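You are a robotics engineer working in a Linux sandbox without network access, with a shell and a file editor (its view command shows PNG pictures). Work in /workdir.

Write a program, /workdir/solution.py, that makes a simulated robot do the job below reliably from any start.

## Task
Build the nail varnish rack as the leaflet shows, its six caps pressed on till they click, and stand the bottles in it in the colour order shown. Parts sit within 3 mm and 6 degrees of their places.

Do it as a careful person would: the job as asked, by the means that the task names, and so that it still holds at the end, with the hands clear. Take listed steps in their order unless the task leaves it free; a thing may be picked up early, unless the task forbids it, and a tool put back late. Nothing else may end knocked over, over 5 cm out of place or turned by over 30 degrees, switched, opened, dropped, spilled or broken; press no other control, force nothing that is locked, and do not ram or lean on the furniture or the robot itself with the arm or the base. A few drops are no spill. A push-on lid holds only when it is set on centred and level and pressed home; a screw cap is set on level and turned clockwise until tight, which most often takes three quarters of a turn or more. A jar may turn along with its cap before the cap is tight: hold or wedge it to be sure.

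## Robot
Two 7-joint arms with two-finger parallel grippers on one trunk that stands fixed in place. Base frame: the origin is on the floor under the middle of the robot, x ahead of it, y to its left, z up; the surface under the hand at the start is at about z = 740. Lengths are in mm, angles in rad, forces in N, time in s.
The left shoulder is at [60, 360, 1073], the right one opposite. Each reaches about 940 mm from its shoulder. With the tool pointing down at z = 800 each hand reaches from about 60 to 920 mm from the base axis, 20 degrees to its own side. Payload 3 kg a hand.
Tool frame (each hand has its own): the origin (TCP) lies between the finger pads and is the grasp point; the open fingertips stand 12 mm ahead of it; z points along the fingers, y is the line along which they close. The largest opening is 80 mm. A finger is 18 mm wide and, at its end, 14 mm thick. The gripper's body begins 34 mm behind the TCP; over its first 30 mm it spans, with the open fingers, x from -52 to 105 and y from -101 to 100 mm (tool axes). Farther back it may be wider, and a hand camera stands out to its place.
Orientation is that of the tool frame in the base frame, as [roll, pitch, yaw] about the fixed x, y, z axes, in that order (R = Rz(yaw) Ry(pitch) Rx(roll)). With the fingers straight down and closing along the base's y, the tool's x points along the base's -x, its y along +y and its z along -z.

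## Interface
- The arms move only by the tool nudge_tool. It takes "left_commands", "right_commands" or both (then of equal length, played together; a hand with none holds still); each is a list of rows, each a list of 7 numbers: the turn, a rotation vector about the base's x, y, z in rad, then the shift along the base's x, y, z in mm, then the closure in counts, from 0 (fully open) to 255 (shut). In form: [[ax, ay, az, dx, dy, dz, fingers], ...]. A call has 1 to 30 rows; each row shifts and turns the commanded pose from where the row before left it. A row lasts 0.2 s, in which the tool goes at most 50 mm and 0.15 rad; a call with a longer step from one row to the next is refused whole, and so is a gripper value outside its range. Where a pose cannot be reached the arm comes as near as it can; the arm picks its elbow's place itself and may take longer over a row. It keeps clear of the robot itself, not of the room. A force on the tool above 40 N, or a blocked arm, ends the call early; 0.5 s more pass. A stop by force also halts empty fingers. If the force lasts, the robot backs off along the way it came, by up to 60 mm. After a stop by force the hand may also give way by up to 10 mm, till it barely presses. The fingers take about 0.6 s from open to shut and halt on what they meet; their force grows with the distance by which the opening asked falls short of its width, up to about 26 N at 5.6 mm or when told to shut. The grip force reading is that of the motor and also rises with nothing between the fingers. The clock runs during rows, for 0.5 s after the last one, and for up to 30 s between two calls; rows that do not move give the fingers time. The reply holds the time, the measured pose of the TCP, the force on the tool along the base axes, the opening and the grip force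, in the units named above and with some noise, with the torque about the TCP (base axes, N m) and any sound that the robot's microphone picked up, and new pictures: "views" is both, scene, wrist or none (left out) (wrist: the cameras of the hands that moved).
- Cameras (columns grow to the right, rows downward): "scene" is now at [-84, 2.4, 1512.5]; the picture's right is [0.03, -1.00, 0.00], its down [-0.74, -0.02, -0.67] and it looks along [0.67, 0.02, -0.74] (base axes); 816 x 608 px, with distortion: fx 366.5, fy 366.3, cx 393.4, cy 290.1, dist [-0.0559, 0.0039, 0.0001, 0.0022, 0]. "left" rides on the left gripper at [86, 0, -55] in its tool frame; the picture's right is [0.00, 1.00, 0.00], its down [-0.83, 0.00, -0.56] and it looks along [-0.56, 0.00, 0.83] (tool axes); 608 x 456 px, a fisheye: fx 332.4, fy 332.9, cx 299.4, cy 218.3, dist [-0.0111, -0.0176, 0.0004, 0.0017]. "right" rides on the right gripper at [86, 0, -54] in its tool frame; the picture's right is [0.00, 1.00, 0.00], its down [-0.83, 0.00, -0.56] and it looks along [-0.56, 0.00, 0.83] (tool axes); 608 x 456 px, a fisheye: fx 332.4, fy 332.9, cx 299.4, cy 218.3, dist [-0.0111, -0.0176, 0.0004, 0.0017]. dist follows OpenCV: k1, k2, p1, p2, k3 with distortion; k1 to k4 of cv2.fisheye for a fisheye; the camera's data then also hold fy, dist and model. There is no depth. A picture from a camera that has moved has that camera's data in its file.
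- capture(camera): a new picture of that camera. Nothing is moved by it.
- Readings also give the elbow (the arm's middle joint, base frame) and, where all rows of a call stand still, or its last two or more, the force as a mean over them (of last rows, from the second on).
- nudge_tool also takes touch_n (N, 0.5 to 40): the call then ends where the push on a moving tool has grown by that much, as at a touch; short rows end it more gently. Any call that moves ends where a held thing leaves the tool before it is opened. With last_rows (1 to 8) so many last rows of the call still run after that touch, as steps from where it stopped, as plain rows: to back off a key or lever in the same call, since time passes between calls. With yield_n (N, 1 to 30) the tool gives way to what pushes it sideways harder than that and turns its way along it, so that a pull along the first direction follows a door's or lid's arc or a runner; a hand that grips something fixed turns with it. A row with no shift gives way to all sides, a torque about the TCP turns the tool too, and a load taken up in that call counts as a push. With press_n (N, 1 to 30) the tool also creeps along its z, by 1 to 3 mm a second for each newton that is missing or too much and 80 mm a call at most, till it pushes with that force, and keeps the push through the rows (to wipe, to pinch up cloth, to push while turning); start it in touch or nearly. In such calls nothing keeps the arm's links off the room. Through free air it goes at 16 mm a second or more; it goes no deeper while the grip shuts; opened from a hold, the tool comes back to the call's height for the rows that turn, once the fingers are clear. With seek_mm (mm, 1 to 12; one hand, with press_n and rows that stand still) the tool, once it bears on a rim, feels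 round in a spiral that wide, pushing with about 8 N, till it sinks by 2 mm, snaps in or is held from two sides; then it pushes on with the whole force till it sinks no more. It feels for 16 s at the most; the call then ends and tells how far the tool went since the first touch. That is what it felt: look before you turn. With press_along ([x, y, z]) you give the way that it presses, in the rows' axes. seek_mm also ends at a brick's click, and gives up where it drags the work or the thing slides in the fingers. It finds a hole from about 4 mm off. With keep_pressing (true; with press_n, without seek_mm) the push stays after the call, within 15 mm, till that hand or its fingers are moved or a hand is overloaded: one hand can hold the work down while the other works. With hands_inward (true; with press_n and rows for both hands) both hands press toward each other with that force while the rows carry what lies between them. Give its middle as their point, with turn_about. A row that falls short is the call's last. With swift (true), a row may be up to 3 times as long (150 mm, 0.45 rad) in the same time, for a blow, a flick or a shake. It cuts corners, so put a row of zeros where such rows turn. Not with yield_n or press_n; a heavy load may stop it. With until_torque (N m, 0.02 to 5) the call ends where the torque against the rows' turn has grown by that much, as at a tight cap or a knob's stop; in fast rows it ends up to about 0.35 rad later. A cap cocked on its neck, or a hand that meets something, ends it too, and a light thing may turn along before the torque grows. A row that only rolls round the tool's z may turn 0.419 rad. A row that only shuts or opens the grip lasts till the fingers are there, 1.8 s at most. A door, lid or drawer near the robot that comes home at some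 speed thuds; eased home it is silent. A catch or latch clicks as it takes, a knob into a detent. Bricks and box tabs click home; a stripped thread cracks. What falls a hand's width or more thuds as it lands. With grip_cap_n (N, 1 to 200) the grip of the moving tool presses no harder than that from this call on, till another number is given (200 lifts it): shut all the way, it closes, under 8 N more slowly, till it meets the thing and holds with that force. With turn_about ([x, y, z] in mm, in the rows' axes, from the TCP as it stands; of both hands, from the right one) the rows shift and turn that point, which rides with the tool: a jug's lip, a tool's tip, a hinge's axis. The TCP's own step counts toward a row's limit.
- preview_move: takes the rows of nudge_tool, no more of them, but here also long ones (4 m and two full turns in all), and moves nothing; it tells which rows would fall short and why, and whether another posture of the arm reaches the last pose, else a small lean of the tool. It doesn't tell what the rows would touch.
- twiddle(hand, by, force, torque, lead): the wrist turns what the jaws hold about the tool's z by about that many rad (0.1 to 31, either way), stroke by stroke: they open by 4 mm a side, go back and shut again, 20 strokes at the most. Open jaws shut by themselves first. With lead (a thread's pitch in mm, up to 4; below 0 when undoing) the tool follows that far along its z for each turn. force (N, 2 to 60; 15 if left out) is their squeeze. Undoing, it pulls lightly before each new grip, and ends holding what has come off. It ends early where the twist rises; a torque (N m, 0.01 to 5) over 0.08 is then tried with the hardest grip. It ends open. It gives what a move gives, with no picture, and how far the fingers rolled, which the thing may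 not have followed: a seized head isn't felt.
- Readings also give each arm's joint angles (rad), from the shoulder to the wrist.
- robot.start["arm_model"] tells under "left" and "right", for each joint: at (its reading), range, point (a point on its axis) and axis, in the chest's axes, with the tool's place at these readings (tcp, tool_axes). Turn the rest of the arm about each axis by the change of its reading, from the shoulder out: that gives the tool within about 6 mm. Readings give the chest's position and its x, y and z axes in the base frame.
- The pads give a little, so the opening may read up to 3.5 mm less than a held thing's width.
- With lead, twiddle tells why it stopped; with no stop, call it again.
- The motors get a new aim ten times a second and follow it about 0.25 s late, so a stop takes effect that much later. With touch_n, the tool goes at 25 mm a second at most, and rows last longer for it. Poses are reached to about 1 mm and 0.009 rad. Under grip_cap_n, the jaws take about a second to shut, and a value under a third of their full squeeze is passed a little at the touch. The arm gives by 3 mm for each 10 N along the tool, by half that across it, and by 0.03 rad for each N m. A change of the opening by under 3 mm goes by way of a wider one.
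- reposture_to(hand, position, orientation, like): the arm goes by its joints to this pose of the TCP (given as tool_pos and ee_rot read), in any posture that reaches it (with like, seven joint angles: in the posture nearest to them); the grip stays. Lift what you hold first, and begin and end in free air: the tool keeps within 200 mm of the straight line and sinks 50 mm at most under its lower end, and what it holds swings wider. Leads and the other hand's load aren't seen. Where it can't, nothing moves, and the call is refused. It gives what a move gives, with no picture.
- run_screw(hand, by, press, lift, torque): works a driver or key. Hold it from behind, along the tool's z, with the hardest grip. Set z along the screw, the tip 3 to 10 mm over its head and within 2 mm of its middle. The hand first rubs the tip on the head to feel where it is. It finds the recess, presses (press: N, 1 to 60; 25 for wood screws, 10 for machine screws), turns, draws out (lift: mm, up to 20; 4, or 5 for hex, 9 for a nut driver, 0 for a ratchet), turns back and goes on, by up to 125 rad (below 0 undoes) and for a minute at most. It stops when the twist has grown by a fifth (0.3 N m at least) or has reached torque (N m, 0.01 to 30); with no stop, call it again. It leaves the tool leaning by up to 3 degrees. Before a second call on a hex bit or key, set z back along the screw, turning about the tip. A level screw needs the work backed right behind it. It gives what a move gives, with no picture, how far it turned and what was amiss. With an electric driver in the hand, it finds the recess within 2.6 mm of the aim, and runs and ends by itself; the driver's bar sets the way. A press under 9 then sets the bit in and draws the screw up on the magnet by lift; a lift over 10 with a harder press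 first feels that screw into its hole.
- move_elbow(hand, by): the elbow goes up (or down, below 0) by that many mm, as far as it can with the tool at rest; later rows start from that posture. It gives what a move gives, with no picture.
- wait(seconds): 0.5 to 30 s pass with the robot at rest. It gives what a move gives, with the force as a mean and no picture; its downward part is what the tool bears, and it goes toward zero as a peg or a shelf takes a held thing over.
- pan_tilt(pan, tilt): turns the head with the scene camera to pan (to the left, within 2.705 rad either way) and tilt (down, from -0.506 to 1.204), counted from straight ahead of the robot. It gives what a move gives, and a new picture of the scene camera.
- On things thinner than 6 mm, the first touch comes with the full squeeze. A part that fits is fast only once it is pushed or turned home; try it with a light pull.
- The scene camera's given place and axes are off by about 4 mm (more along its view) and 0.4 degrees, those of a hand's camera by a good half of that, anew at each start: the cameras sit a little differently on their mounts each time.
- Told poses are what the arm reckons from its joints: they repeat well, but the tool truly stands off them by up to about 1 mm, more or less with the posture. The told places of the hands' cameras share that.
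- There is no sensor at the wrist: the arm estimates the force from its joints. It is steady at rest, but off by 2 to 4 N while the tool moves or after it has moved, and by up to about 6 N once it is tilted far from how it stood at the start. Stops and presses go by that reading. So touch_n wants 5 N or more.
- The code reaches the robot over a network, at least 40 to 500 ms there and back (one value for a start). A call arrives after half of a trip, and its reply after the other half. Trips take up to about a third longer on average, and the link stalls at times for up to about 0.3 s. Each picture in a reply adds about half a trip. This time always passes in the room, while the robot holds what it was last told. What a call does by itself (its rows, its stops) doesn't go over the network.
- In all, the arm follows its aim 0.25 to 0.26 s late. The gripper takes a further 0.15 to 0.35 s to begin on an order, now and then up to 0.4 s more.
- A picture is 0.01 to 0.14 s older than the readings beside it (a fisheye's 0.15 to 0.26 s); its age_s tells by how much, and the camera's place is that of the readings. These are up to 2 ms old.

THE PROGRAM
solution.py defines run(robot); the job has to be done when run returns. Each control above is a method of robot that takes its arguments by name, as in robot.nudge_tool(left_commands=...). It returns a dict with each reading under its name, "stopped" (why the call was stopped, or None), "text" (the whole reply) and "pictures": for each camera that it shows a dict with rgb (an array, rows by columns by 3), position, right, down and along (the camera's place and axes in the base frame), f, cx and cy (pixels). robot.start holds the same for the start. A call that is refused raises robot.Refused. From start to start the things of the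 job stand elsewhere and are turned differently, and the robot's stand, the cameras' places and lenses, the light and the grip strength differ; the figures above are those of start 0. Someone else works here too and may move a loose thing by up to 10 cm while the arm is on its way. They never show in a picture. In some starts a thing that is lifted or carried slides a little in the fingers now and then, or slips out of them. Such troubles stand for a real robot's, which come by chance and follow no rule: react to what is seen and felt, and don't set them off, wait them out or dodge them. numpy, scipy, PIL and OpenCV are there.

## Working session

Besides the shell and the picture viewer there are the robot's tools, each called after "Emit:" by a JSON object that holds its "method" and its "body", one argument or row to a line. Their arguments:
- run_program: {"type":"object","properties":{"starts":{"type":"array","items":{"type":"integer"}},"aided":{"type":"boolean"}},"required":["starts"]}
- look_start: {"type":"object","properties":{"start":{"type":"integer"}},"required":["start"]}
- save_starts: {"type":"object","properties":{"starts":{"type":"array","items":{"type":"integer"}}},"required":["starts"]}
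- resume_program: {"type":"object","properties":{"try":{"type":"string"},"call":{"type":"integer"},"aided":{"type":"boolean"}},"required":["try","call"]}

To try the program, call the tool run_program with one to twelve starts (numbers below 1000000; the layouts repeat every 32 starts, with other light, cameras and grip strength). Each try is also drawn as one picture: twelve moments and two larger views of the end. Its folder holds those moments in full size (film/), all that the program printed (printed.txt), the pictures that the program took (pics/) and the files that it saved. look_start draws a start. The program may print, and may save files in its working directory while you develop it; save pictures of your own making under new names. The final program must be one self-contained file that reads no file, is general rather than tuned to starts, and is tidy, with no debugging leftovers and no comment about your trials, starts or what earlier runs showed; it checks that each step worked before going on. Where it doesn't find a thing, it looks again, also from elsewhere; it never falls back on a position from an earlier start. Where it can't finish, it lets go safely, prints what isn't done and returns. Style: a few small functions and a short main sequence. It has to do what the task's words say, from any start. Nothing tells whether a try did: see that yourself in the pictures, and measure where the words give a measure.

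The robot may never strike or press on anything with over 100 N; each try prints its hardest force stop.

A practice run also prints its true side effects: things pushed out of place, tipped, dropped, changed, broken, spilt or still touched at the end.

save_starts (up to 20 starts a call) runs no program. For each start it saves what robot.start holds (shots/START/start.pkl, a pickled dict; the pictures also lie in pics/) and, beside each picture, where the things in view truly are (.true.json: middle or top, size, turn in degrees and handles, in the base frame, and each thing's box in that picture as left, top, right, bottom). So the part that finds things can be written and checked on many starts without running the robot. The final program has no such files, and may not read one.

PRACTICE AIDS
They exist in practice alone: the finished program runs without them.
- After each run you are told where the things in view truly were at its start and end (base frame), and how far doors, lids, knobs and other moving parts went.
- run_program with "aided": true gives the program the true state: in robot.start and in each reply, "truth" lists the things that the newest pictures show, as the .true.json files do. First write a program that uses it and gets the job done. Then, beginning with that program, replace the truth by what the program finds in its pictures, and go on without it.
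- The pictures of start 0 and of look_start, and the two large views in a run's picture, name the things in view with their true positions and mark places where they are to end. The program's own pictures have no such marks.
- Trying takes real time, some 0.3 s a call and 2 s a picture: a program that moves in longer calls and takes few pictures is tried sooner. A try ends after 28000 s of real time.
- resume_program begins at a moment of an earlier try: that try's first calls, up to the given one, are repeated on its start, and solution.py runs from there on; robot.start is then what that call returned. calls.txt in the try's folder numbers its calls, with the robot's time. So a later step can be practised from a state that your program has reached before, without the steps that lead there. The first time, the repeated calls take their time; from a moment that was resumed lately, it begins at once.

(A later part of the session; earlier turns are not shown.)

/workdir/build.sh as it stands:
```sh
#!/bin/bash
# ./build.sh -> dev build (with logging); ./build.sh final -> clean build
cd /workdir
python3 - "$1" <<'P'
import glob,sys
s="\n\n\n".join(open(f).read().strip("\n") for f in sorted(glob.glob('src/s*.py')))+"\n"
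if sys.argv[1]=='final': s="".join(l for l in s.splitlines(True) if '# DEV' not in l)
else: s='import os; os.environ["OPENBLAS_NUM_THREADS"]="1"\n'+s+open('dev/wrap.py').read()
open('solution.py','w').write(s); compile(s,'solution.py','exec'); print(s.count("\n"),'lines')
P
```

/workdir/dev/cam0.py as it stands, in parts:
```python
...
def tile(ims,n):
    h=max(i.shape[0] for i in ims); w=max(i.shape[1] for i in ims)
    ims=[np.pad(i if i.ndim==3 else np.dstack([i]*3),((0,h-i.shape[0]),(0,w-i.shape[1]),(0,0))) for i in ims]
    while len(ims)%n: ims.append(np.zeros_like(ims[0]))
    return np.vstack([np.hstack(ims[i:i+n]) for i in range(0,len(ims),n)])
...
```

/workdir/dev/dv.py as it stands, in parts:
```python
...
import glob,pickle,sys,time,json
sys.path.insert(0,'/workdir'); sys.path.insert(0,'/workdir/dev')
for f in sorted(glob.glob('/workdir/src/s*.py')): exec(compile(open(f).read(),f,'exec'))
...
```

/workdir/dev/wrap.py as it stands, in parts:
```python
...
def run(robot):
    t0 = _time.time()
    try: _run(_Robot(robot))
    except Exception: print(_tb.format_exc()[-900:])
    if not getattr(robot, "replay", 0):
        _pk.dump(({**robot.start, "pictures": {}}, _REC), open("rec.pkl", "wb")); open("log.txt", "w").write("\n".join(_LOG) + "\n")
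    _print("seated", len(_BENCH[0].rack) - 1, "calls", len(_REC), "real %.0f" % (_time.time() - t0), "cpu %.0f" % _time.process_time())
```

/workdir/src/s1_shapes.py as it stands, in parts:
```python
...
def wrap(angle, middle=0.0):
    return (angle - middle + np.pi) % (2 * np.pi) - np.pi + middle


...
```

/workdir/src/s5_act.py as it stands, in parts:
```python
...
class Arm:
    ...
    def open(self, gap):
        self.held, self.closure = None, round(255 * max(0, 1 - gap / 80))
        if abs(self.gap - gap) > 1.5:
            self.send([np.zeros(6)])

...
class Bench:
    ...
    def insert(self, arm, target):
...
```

Emit:
{"method": "run_program", "body": {
  "starts": [64,73,75,84]
}}

```text
start 64: the program ran to its end; ended at 1109 s after 466 calls; force stops 0; side effects: none; picture: runs/009_start64/film.png
truly, at the start (base frame, mm): rack base middle [688.0, 75.0, 757.0], turned -90.0 degrees; stepped rack side middle [688.0, -78.0, 798.0], turned -90.0 degrees; stepped rack side middle [688.0, -124.0, 798.0], turned -90.0 degrees; rack shelf middle [516.0, 330.0, 752.0], turned 58.0 degrees; red varnish bottle middle [814.0, -123.0, 784.0], turned -36.0 degrees; orange varnish bottle middle [804.0, -66.0, 784.0], turned -87.0 degrees; yellow varnish bottle middle [741.0, -300.0, 784.0], turned 66.0 degrees; rack shelf middle [540.0, 101.0, 752.0], turned -86.0 degrees; green varnish bottle middle [432.0, -101.0, 778.0], turned 106.0 degrees; teal varnish bottle middle [452.0, -67.0, 755.0], turned -112.0 degrees; blue varnish bottle middle [442.0, -198.0, 778.0], turned -69.0 degrees; rack shelf middle [720.0, 335.0, 752.0], turned -90.0 degrees; purple varnish bottle middle [694.0, -222.0, 784.0], turned -42.0 degrees; pink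 varnish bottle middle [525.0, -311.0, 784.0], turned -40.0 degrees; white varnish bottle middle [543.0, -156.0, 784.0], turned 87.0 degrees; gold end cap middle [715.0, 574.0, 747.0], turned 163.0 degrees
truly, at the end (base frame, mm): rack base middle [688.0, 75.0, 757.0], turned -90.0 degrees; stepped rack side middle [689.0, 163.0, 808.0], turned -90.0 degrees; stepped rack side middle [689.0, -13.0, 808.0], turned -90.0 degrees; rack shelf middle [688.0, 75.0, 816.0], turned -90.0 degrees; red varnish bottle middle [642.0, 122.0, 824.0], turned -51.0 degrees; orange varnish bottle middle [644.0, 75.0, 824.0], turned 153.0 degrees; yellow varnish bottle middle [643.0, 28.0, 824.0], turned 109.0 degrees; rack shelf middle [643.0, 75.0, 788.0], turned -90.0 degrees; green varnish bottle middle [688.0, 124.0, 852.0], turned 136.0 degrees; teal varnish bottle middle [688.0, 75.0, 852.0], turned 144.0 degrees; blue varnish bottle middle [689.0, 28.0, 852.0], turned -54.0 degrees; rack shelf middle [735.0, 74.0, 844.0], turned -90.0 degrees; purple varnish bottle middle [735.0, 123.0, 880.0], turned -27.0 degrees; pink varnish bottle middle [447.0, -315.0, 755.0], turned -87.0 degrees; white varnish bottle middle [543.0, -156.0, 784.0], turned 87.0 degrees; gold end cap middle [689.0, 163.0, 830.0], turned 148.0 degrees
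call 55 TROUBLE the side isn't where it was
call 99 TROUBLE the side slipped out of the fingers
call 246 TROUBLE the fingers met something on the way to the gold cap
call 466 TROUBLE the pink bottle slipped out of the fingers
seated 18 calls 466 real 1079 cpu 110

start 73: the program ran to its end; ended at 731 s after 390 calls; force stops 1, the hardest at 40 N; side effects: rack cap is still touched; picture: runs/009_start73/film.png
truly, at the start (base frame, mm): rack base middle [688.0, 125.0, 757.0], turned -90.0 degrees; stepped rack side middle [688.0, -28.0, 798.0], turned -90.0 degrees; stepped rack side middle [688.0, -74.0, 798.0], turned -90.0 degrees; rack shelf middle [415.0, 398.0, 746.0], turned -87.0 degrees; red varnish bottle middle [413.0, 108.0, 778.0], turned 19.0 degrees; orange varnish bottle middle [797.0, -117.0, 784.0], turned 160.0 degrees; yellow varnish bottle middle [472.0, 66.0, 778.0], turned -52.0 degrees; rack shelf middle [634.0, 479.0, 752.0], turned -84.0 degrees; green varnish bottle middle [418.0, -89.0, 778.0], turned -121.0 degrees; teal varnish bottle middle [571.0, -327.0, 778.0], turned 51.0 degrees; blue varnish bottle middle [828.0, -312.0, 778.0], turned -87.0 degrees; rack shelf middle [720.0, 385.0, 752.0], turned -90.0 degrees; purple varnish bottle middle [899.0, -216.0, 778.0], turned 136.0 degrees; pink varnish bottle middle [535.0, 59.0, 784.0], turned -18.0 degrees; white varnish bottle middle [833.0, 53.0, 778.0], turned 162.0 degrees; gold end cap middle [775.0, 592.0, 747.0], turned -173.0 degrees
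truly, at the end (base frame, mm): rack base middle [688.0, 125.0, 757.0], turned -90.0 degrees; stepped rack side middle [688.0, 213.0, 808.0], turned -90.0 degrees; stepped rack side middle [688.0, 37.0, 808.0], turned -90.0 degrees; rack shelf middle [735.0, 125.0, 844.0], turned 90.0 degrees; red varnish bottle middle [413.0, 108.0, 778.0], turned 19.0 degrees; orange varnish bottle middle [797.0, -117.0, 784.0], turned 160.0 degrees; yellow varnish bottle middle [472.0, 66.0, 778.0], turned -52.0 degrees; rack shelf middle [642.0, 125.0, 788.0], turned 90.0 degrees; green varnish bottle middle [418.0, -89.0, 778.0], turned -121.0 degrees; teal varnish bottle middle [571.0, -327.0, 778.0], turned 51.0 degrees; blue varnish bottle middle [828.0, -312.0, 778.0], turned -87.0 degrees; rack shelf middle [687.0, 125.0, 816.0], turned -90.0 degrees; purple varnish bottle middle [899.0, -216.0, 778.0], turned 136.0 degrees; pink varnish bottle middle [535.0, 59.0, 784.0], turned -18.0 degrees; white varnish bottle middle [587.0, -189.0, 784.0], turned 131.0 degrees; gold end cap middle [642.0, 37.0, 802.0], turned 171.0 degrees
call 295 TROUBLE the gold cap won't go in
call 324 TROUBLE the gold cap isn't where it was
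call 347 TROUBLE the gold cap isn't where it was
call 390 TROUBLE the cap didn't click
seated 9 calls 390 real 797 cpu 90

start 75: the program ran to its end; ended at 772 s after 421 calls; force stops 0; side effects: none; picture: runs/009_start75/film.png
truly, at the start (base frame, mm): rack base middle [688.0, -75.0, 757.0], turned -90.0 degrees; stepped rack side middle [688.0, -228.0, 798.0], turned -90.0 degrees; stepped rack side middle [688.0, -274.0, 798.0], turned -90.0 degrees; rack shelf middle [547.0, -37.0, 752.0], turned 82.0 degrees; red varnish bottle middle [833.0, -541.0, 778.0], turned -132.0 degrees; orange varnish bottle middle [673.0, -395.0, 784.0], turned 48.0 degrees; yellow varnish bottle middle [527.0, -453.0, 784.0], turned -105.0 degrees; rack shelf middle [631.0, 221.0, 752.0], turned -91.0 degrees; green varnish bottle middle [777.0, -436.0, 784.0], turned 25.0 degrees; teal varnish bottle middle [536.0, -189.0, 784.0], turned -75.0 degrees; blue varnish bottle middle [577.0, -444.0, 784.0], turned 90.0 degrees; rack shelf middle [720.0, 185.0, 752.0], turned -90.0 degrees; purple varnish bottle middle [648.0, -542.0, 778.0], turned -130.0 degrees; pink varnish bottle middle [564.0, -324.0, 784.0], turned -28.0 degrees; white varnish bottle middle [515.0, -573.0, 778.0], turned 110.0 degrees; gold end cap middle [662.0, 87.0, 753.0], turned 129.0 degrees
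truly, at the end (base frame, mm): rack base middle [688.0, -75.0, 757.0], turned -90.0 degrees; stepped rack side middle [688.0, -163.0, 808.0], turned -90.0 degrees; stepped rack side middle [688.0, 13.0, 808.0], turned -90.0 degrees; rack shelf middle [642.0, -74.0, 788.0], turned 90.0 degrees; red varnish bottle middle [642.0, -27.0, 824.0], turned -87.0 degrees; orange varnish bottle middle [642.0, -75.0, 824.0], turned 91.0 degrees; yellow varnish bottle middle [642.0, -122.0, 824.0], turned -44.0 degrees; rack shelf middle [733.0, -75.0, 844.0], turned -90.0 degrees; green varnish bottle middle [687.0, -28.0, 852.0], turned 55.0 degrees; teal varnish bottle middle [687.0, -75.0, 852.0], turned -75.0 degrees; blue varnish bottle middle [688.0, -123.0, 852.0], turned 150.0 degrees; rack shelf middle [687.0, -75.0, 816.0], turned -90.0 degrees; purple varnish bottle middle [733.0, -27.0, 880.0], turned -86.0 degrees; pink varnish bottle middle [734.0, -76.0, 880.0], turned 18.0 degrees; white varnish bottle middle [734.0, -123.0, 880.0], turned -175.0 degrees; gold end cap middle [734.0, -163.0, 858.0], turned -173.0 degrees
call 197 TROUBLE the gold cap isn't where it was
seated 20 calls 421 real 821 cpu 94

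start 84: the program ran to its end; ended at 517 s after 245 calls; force stops 0; side effects: rack shelf is still touched; picture: runs/009_start84/film.png
truly, at the start (base frame, mm): rack base middle [688.0, -75.0, 757.0], turned -90.0 degrees; stepped rack side middle [688.0, -228.0, 798.0], turned -90.0 degrees; stepped rack side middle [688.0, -274.0, 798.0], turned -90.0 degrees; rack shelf middle [475.0, 32.0, 751.0], turned -45.0 degrees; red varnish bottle middle [472.0, -266.0, 778.0], turned -168.0 degrees; orange varnish bottle middle [922.0, -344.0, 778.0], turned -107.0 degrees; yellow varnish bottle middle [569.0, -273.0, 784.0], turned 156.0 degrees; rack shelf middle [638.0, 185.0, 752.0], turned -90.0 degrees; green varnish bottle middle [872.0, -374.0, 755.0], turned -88.0 degrees; teal varnish bottle middle [704.0, -450.0, 784.0], turned -168.0 degrees; blue varnish bottle middle [791.0, -314.0, 784.0], turned 18.0 degrees; rack shelf middle [720.0, 185.0, 752.0], turned -90.0 degrees; purple varnish bottle middle [491.0, -165.0, 778.0], turned -131.0 degrees; pink varnish bottle middle [771.0, -392.0, 784.0], turned -47.0 degrees; white varnish bottle middle [945.0, -164.0, 778.0], turned -78.0 degrees; gold end cap middle [755.0, 321.0, 747.0], turned -14.0 degrees
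truly, at the end (base frame, mm): rack base middle [707.0, -83.0, 757.0], turned -83.0 degrees; stepped rack side middle [725.0, -174.0, 816.0], turned -83.0 degrees; stepped rack side middle [619.0, 63.0, 756.0], turned 98.0 degrees; rack shelf middle [641.0, -76.0, 825.0], turned -93.0 degrees; red varnish bottle middle [472.0, -266.0, 778.0], turned -168.0 degrees; orange varnish bottle middle [922.0, -344.0, 778.0], turned -107.0 degrees; yellow varnish bottle middle [569.0, -273.0, 784.0], turned 156.0 degrees; rack shelf middle [681.0, -121.0, 803.0], turned -91.0 degrees; green varnish bottle middle [872.0, -374.0, 755.0], turned -88.0 degrees; teal varnish bottle middle [704.0, -450.0, 784.0], turned -168.0 degrees; blue varnish bottle middle [791.0, -314.0, 784.0], turned 18.0 degrees; rack shelf middle [718.0, -5.0, 775.0], turned -13.0 degrees; purple varnish bottle middle [491.0, -165.0, 778.0], turned -131.0 degrees; pink varnish bottle middle [771.0, -392.0, 784.0], turned -47.0 degrees; white varnish bottle middle [945.0, -164.0, 778.0], turned -78.0 degrees; gold end cap middle [755.0, 321.0, 747.0], turned -14.0 degrees
call 89 TROUBLE the shelf doesn't sit right
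call 142 TROUBLE the shelf won't go in
call 198 TROUBLE the shelf won't go in
call 245 TROUBLE the shelf has shifted in the fingers
seated 0 calls 245 real 655 cpu 132
```

View /workdir/runs/009_start75/film.png

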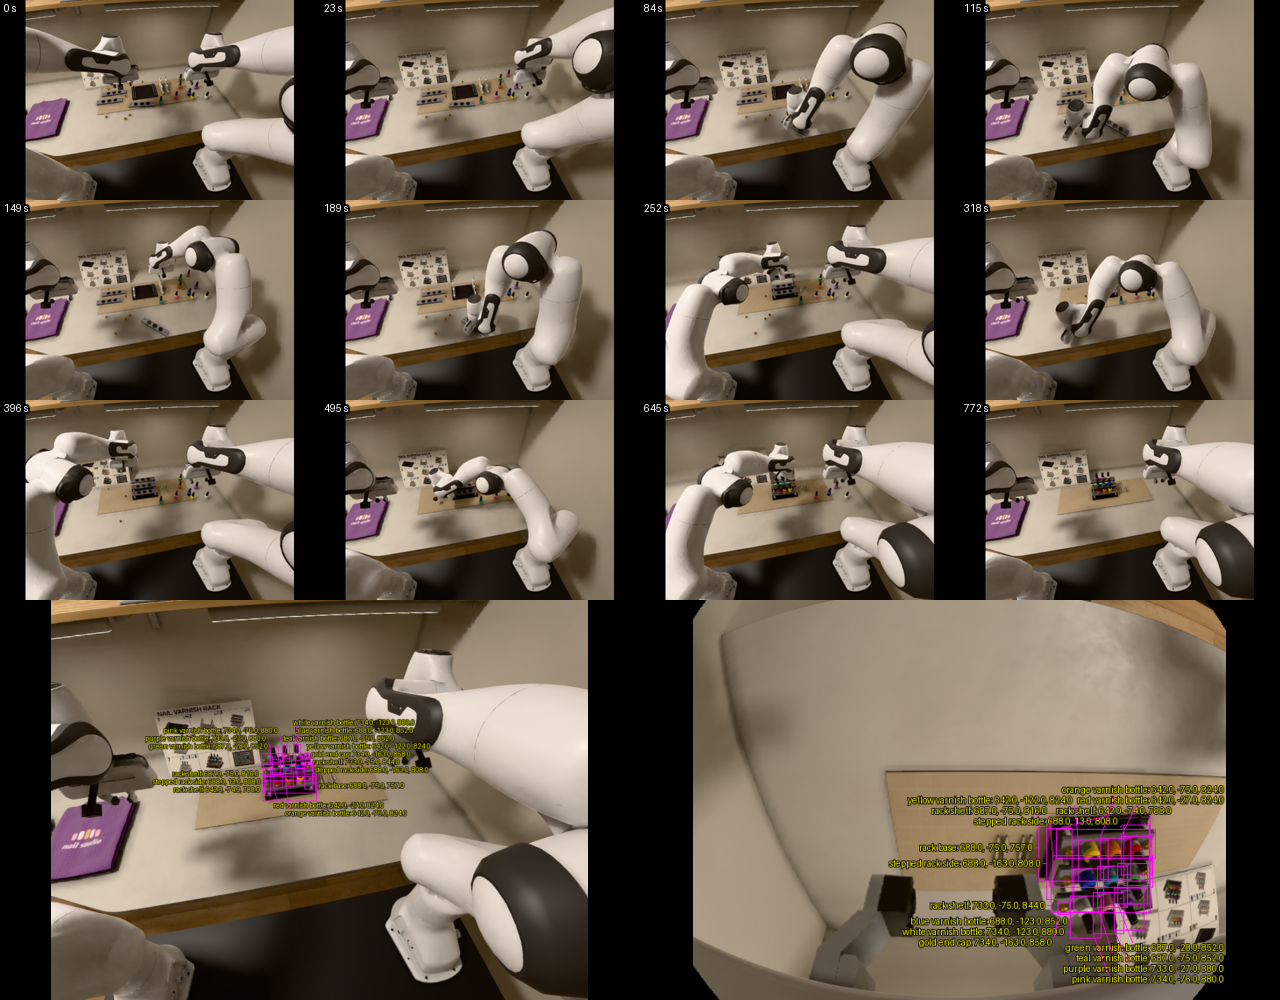

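```bash
cd /workdir
awk '$1<=100' runs/009_start84/log.txt | grep -v "survey" | sed 's/the force on the tool changed.*/touch/' | cut -c1-150 | tail -42
```

```text
awk: fatal: cannot open file `runs/009_start84/log.txt' for reading: No such file or directory
```

```bash
cd /workdir && ls runs/009_start84 runs/009_start75; ls runs/009_start84/pics | head -12 | tr '\n' ' '; ls runs/009_start75/pics | wc -l; du -sh runs/009_start75; cat runs/009_start84/pics/$(ls runs/009_start84/pics | sed -n 9p) | tr -d ' \n' | cut -c1-400
```

```text
runs/009_start75:
calls.txt
film
film.png
pics
printed.txt
solution.py

runs/009_start84:
calls.txt
film
film.png
pics
printed.txt
solution.py
000_left.json 000_left.png 000_right.json 000_right.png 000_scene.json 000_scene.png 003_scene.json 003_scene.png 005_left.json 005_left.png 008_left.json 008_left.png 178
36M	runs/009_start75
{"position":[347.2,301.0,1064.4],"right":[-0.0038,1.0,0.0007],"down":[0.9446,0.0034,0.3283],"along":[0.3283,0.0019,-0.9446],"f":332.4,"cx":299.4,"cy":218.3,"fy":332.9,"dist":[-0.0111,-0.0176,0.0004,0.0017],"model":"fisheye","age_s":0.235}
```

```bash
cd /workdir && sed -i 's/if not getattr(robot, "replay", 0):/if getattr(robot, "replay", 0) != 1:/' dev/wrap.py && cat > dev/pics.py <<'E'
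# usage: pics.py RUN from to [scale] : wrist pictures of these calls
import sys,glob,cv2,os; sys.path.insert(0,'/workdir/dev')
from cam0 import tile
run=sys.argv[1]; ims=[]; k=float(os.environ.get('K',.66))
for rng in sys.argv[2:]:
  a,b=(list(map(int,rng.split('-')))*2)[:2]
  for f in sorted(glob.glob(f'/workdir/runs/{run}/pics/*.png')):
    n=os.path.basename(f); c=int(n.split('_')[0])
    if a<=c<=b:
        im=cv2.imread(f); im=cv2.resize(im[::-1,::-1] if 'scene' not in n else im,(int(608*k),int(456*k)),interpolation=cv2.INTER_AREA); im=(255*(im/255.)**.75).astype('uint8'); cv2.putText(im,n[:-4],(30,14),0,.5,(0,0,255)); ims.append(im)
cv2.imwrite('/workdir/pics/a.png',tile(ims,min(len(ims),int(2.7/k))))
E
python3 dev/pics.py 009_start84 76-89 134-142
```

```text
(no output)
```

View /workdir/pics/a.png

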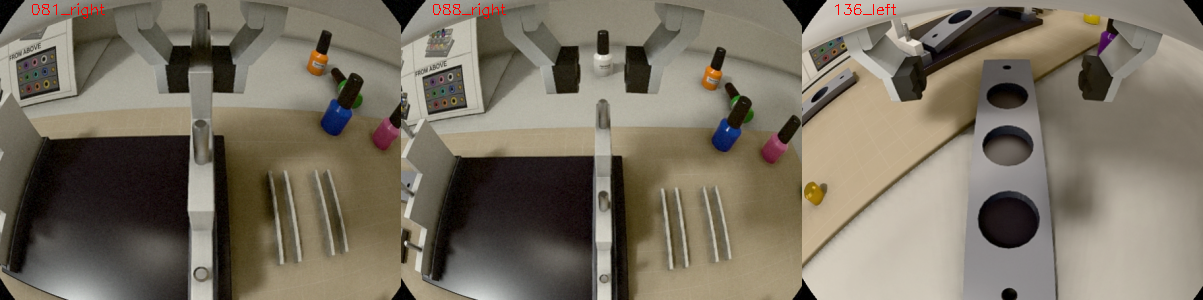

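```bash
cd /workdir && ls runs/009_start84/pics/*.png | xargs -n1 basename | sed 's/.png//' | tr '\n' ' '; echo; wc -l runs/009_start84/calls.txt; sed -n '1,12p' runs/009_start84/calls.txt | tr '\n' ';'; python3 dev/pics.py 009_start84 24-26 60-72 95-112
```

```text
000_left 000_right 000_scene 003_scene 005_left 008_left 011_left 014_left 018_right 020_right 023_right 025_right 028_right 037_right 043_right 047_right 056_right 062_right 069_right 073_right 081_right 088_right 093_left 102_left 108_left 114_left 116_left 118_left 120_left 125_right 127_right 129_right 132_right 136_left 145_left 153_left 155_left 161_left 163_left 177_left 179_left 181_left 184_left 187_right 189_right 192_right 194_right 198_left 205_left 211_left 214_left 222_left 224_left 246_left 249_left 252_left 256_left 261_right 263_right 265_right 267_right 271_left 279_left 
245 runs/009_start84/calls.txt
1 2.5 s nudge_tool;2 4.8 s nudge_tool;3 4.9 s capture;4 9.4 s nudge_tool;5 9.6 s capture;6 12.2 s nudge_tool;7 12.3 s capture;8 14.9 s nudge_tool;9 15.7 s nudge_tool;10 15.8 s capture;11 18.4 s nudge_tool;12 18.6 s capture;
```

View /workdir/pics/a.png

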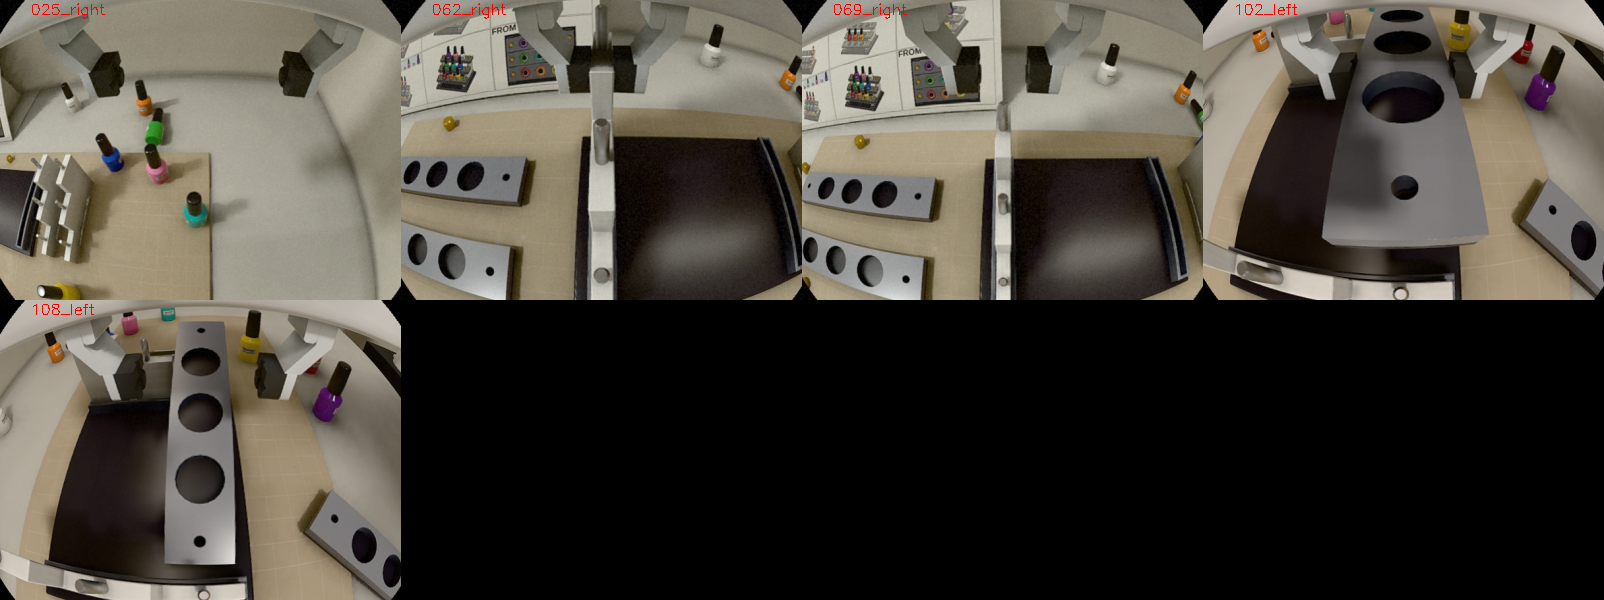

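```bash
cd /workdir && cat > dev/pics.py <<'E'
# usage: [K=scale] pics.py RUN a-b c [RUN2 d-e ...] : pictures of these calls (numbered as in calls.txt / log.txt)
import sys,glob,cv2,os; sys.path.insert(0,'/workdir/dev')
from cam0 import tile
ims=[]; k=float(os.environ.get('K',.6))
for rng in sys.argv[1:]:
  if 'start' in rng:
    calls=[int(l.split()[0]) for l in open(f'/workdir/runs/{rng}/calls.txt') if 'capture' in l]
    files=sorted(glob.glob(f'/workdir/runs/{rng}/pics/*.png'),key=lambda f:int(os.path.basename(f).split('_')[0]))[3:]; continue
  a,b=(list(map(int,rng.split('-')))*2)[:2]
  for c,f in zip(calls,files):
    if a<=c<=b:
        im=cv2.imread(f); im=cv2.resize(im[::-1,::-1] if 'scene' not in f else im,(int(608*k),int(456*k)),interpolation=cv2.INTER_AREA); im=(255*(im/255.)**.75).astype('uint8'); cv2.putText(im,str(c),(30,14),0,.5,(0,0,255)); ims.append(im)
cv2.imwrite('/workdir/pics/a.png',tile(ims,min(len(ims),int(2.7/k))))
E
python3 dev/pics.py 009_start84 74-80 009_start64 54-56 84-112 009_start73 278-295 320-324
```

```text
(no output)
```

View /workdir/pics/a.png

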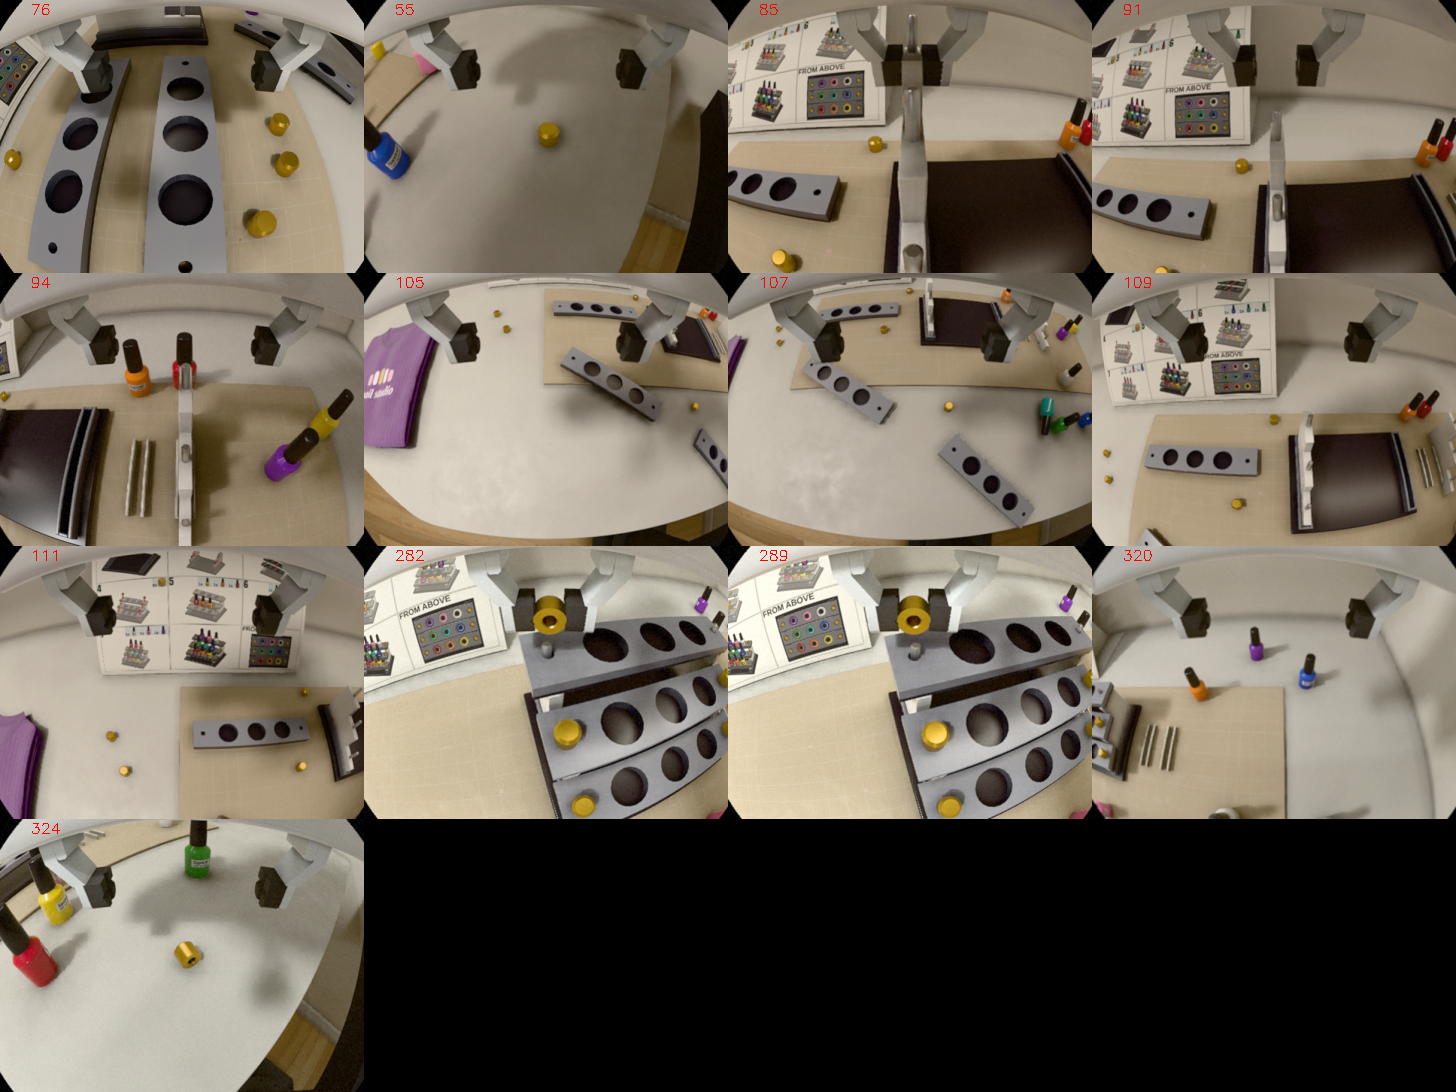

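```bash
cd /workdir && ls && wc -l src/* && cat build.sh && cat dev/wrap.py
```

```text
build.sh
dev
last.sh
pics
runs
shots
solution.py
src
start0
t.py
tab.py
  199 src/s1_shapes.py
  198 src/s2_vision.py
  170 src/s3_find.py
  205 src/s4_plan.py
  365 src/s5_act.py
 1137 total
#!/bin/bash
# ./build.sh -> dev build (with logging); ./build.sh final -> clean build
cd /workdir
python3 - "$1" <<'P'
import glob,sys
s="\n\n\n".join(open(f).read().strip("\n") for f in sorted(glob.glob('src/s*.py')))+"\n"
if sys.argv[1]=='final': s="".join(l for l in s.splitlines(True) if '# DEV' not in l)
else: s='import os; os.environ["OPENBLAS_NUM_THREADS"]="1"\n'+s+open('dev/wrap.py').read()
open('solution.py','w').write(s); compile(s,'solution.py','exec'); print(s.count("\n"),'lines')
P


# ================= dev harness
import pickle as _pk, sys as _sys, time as _time, traceback as _tb
np.set_printoptions(precision=1, suppress=True, linewidth=200)
_LOG = []; _REC = []; _run = run; _BENCH = []
def _vec(T): return np.r_[T[:3, 3], Rotation.from_matrix(T[:3, :3]).as_rotvec() / DEG]
def _f(a): return "[" + " ".join("%.1f" % x for x in a) + "]"
def _log(*a): _LOG.append("%d " % len(_REC) + " ".join(map(str, a)))
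_print = print
def print(*a): _log("PRINT", *a); _print("call", len(_REC), *a)
_refit = refit
def refit(things, views, others, spread, **o):
    before = things[0].pose; m0 = things[0].middle; share = _refit(things, views, others, spread, **o)
    who = _sys._getframe(1).f_code.co_name
    if who not in ("find", "find_leaflet", "confirm", "cap_pose"):
        R = o["frame"][:3, :3] if "frame" in o else np.eye(3)
        _log("  fit", who, things[0], len(things), "share %.2f" % share, _f((things[0].middle - m0) @ R), _f(rotation_between(before, things[0].pose) @ R / DEG), "at", _f(things[0].pose[:3, 3]))
    return share
def _trace(cls, name, before=None, after=None):
    old = getattr(cls, name)
    def new(self, *a, **k):
        if before: _log(name, before(self, *a, **k))
        r = old(self, *a, **k)
        if after: _log("  " + name, after(self, r, *a, **k))
        return r
    setattr(cls, name, new)
def _tool(T): return "%s tilt %.0f yaw %.0f" % (_f(T[:3, 3]), np.arcsin(-T[2, 0]) / DEG, heading(T @ DOWN) / DEG)
_trace(Bench, "transfer", lambda s, t, tr, seat=None: "%s %s %s cost %.1f w%d %s -> %s" % (t, tr.hand, "SEAT" if seat is not None else "relay", tr.cost, tr.width, _tool(t.pose @ tr.grasp), _tool(tr.target @ tr.grasp)))
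_trace(Bench, "lower", None, lambda s, r, arm, target, *a: "short %.1f off %s F %s gap %.1f" % (r, _f((arm.held.pose - target)[:2, 3]), _f(arm.reply[arm.hand + "_contact_force"]), arm.gap))
_trace(Bench, "survey", lambda s, *a: _BENCH.append(s) or "", lambda s, r, *a: "%d: " % len(s.things) + "; ".join("%s %s%s %s" % (t, t.middle.round().astype(int), " T%.0f" % (np.arccos(min(1, t.pose[2, 2])) / DEG) if t.pose[2, 2] < .999 else "", "%.2f" % t.note[1] if hasattr(t, "note") else "") for t in s.loose + [s.base]))
class _Robot:
    def __init__(self, robot): self.r = robot; self.start = robot.start; self.Refused = robot.Refused
    def __getattr__(self, name):
        def call(**k):
            r = getattr(self.r, name)(**k)
            _REC.append((name, k, {**r, "pictures": {c: {**p, "rgb": None} for c, p in (r.get("pictures") or {}).items()}}))
            odd = [l[:110] for l in r["text"].split("\n") if not l.startswith(("left_", "right_", "chest", "head", "time", "left joints", "right joints")) and l.strip()]
            if odd and name != "capture": _log("    >", name, odd)
            return r
        return call
def run(robot):
    t0 = _time.time()
    try: _run(_Robot(robot))
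    except Exception: print(_tb.format_exc()[-900:])
    if getattr(robot, "replay", 0) != 1:
        _pk.dump(({**robot.start, "pictures": {}}, _REC), open("rec.pkl", "wb")); open("log.txt", "w").write("\n".join(_LOG) + "\n")
    _print("seated", len(_BENCH[0].rack) - 1, "calls", len(_REC), "real %.0f" % (_time.time() - t0), "cpu %.0f" % _time.process_time())
```

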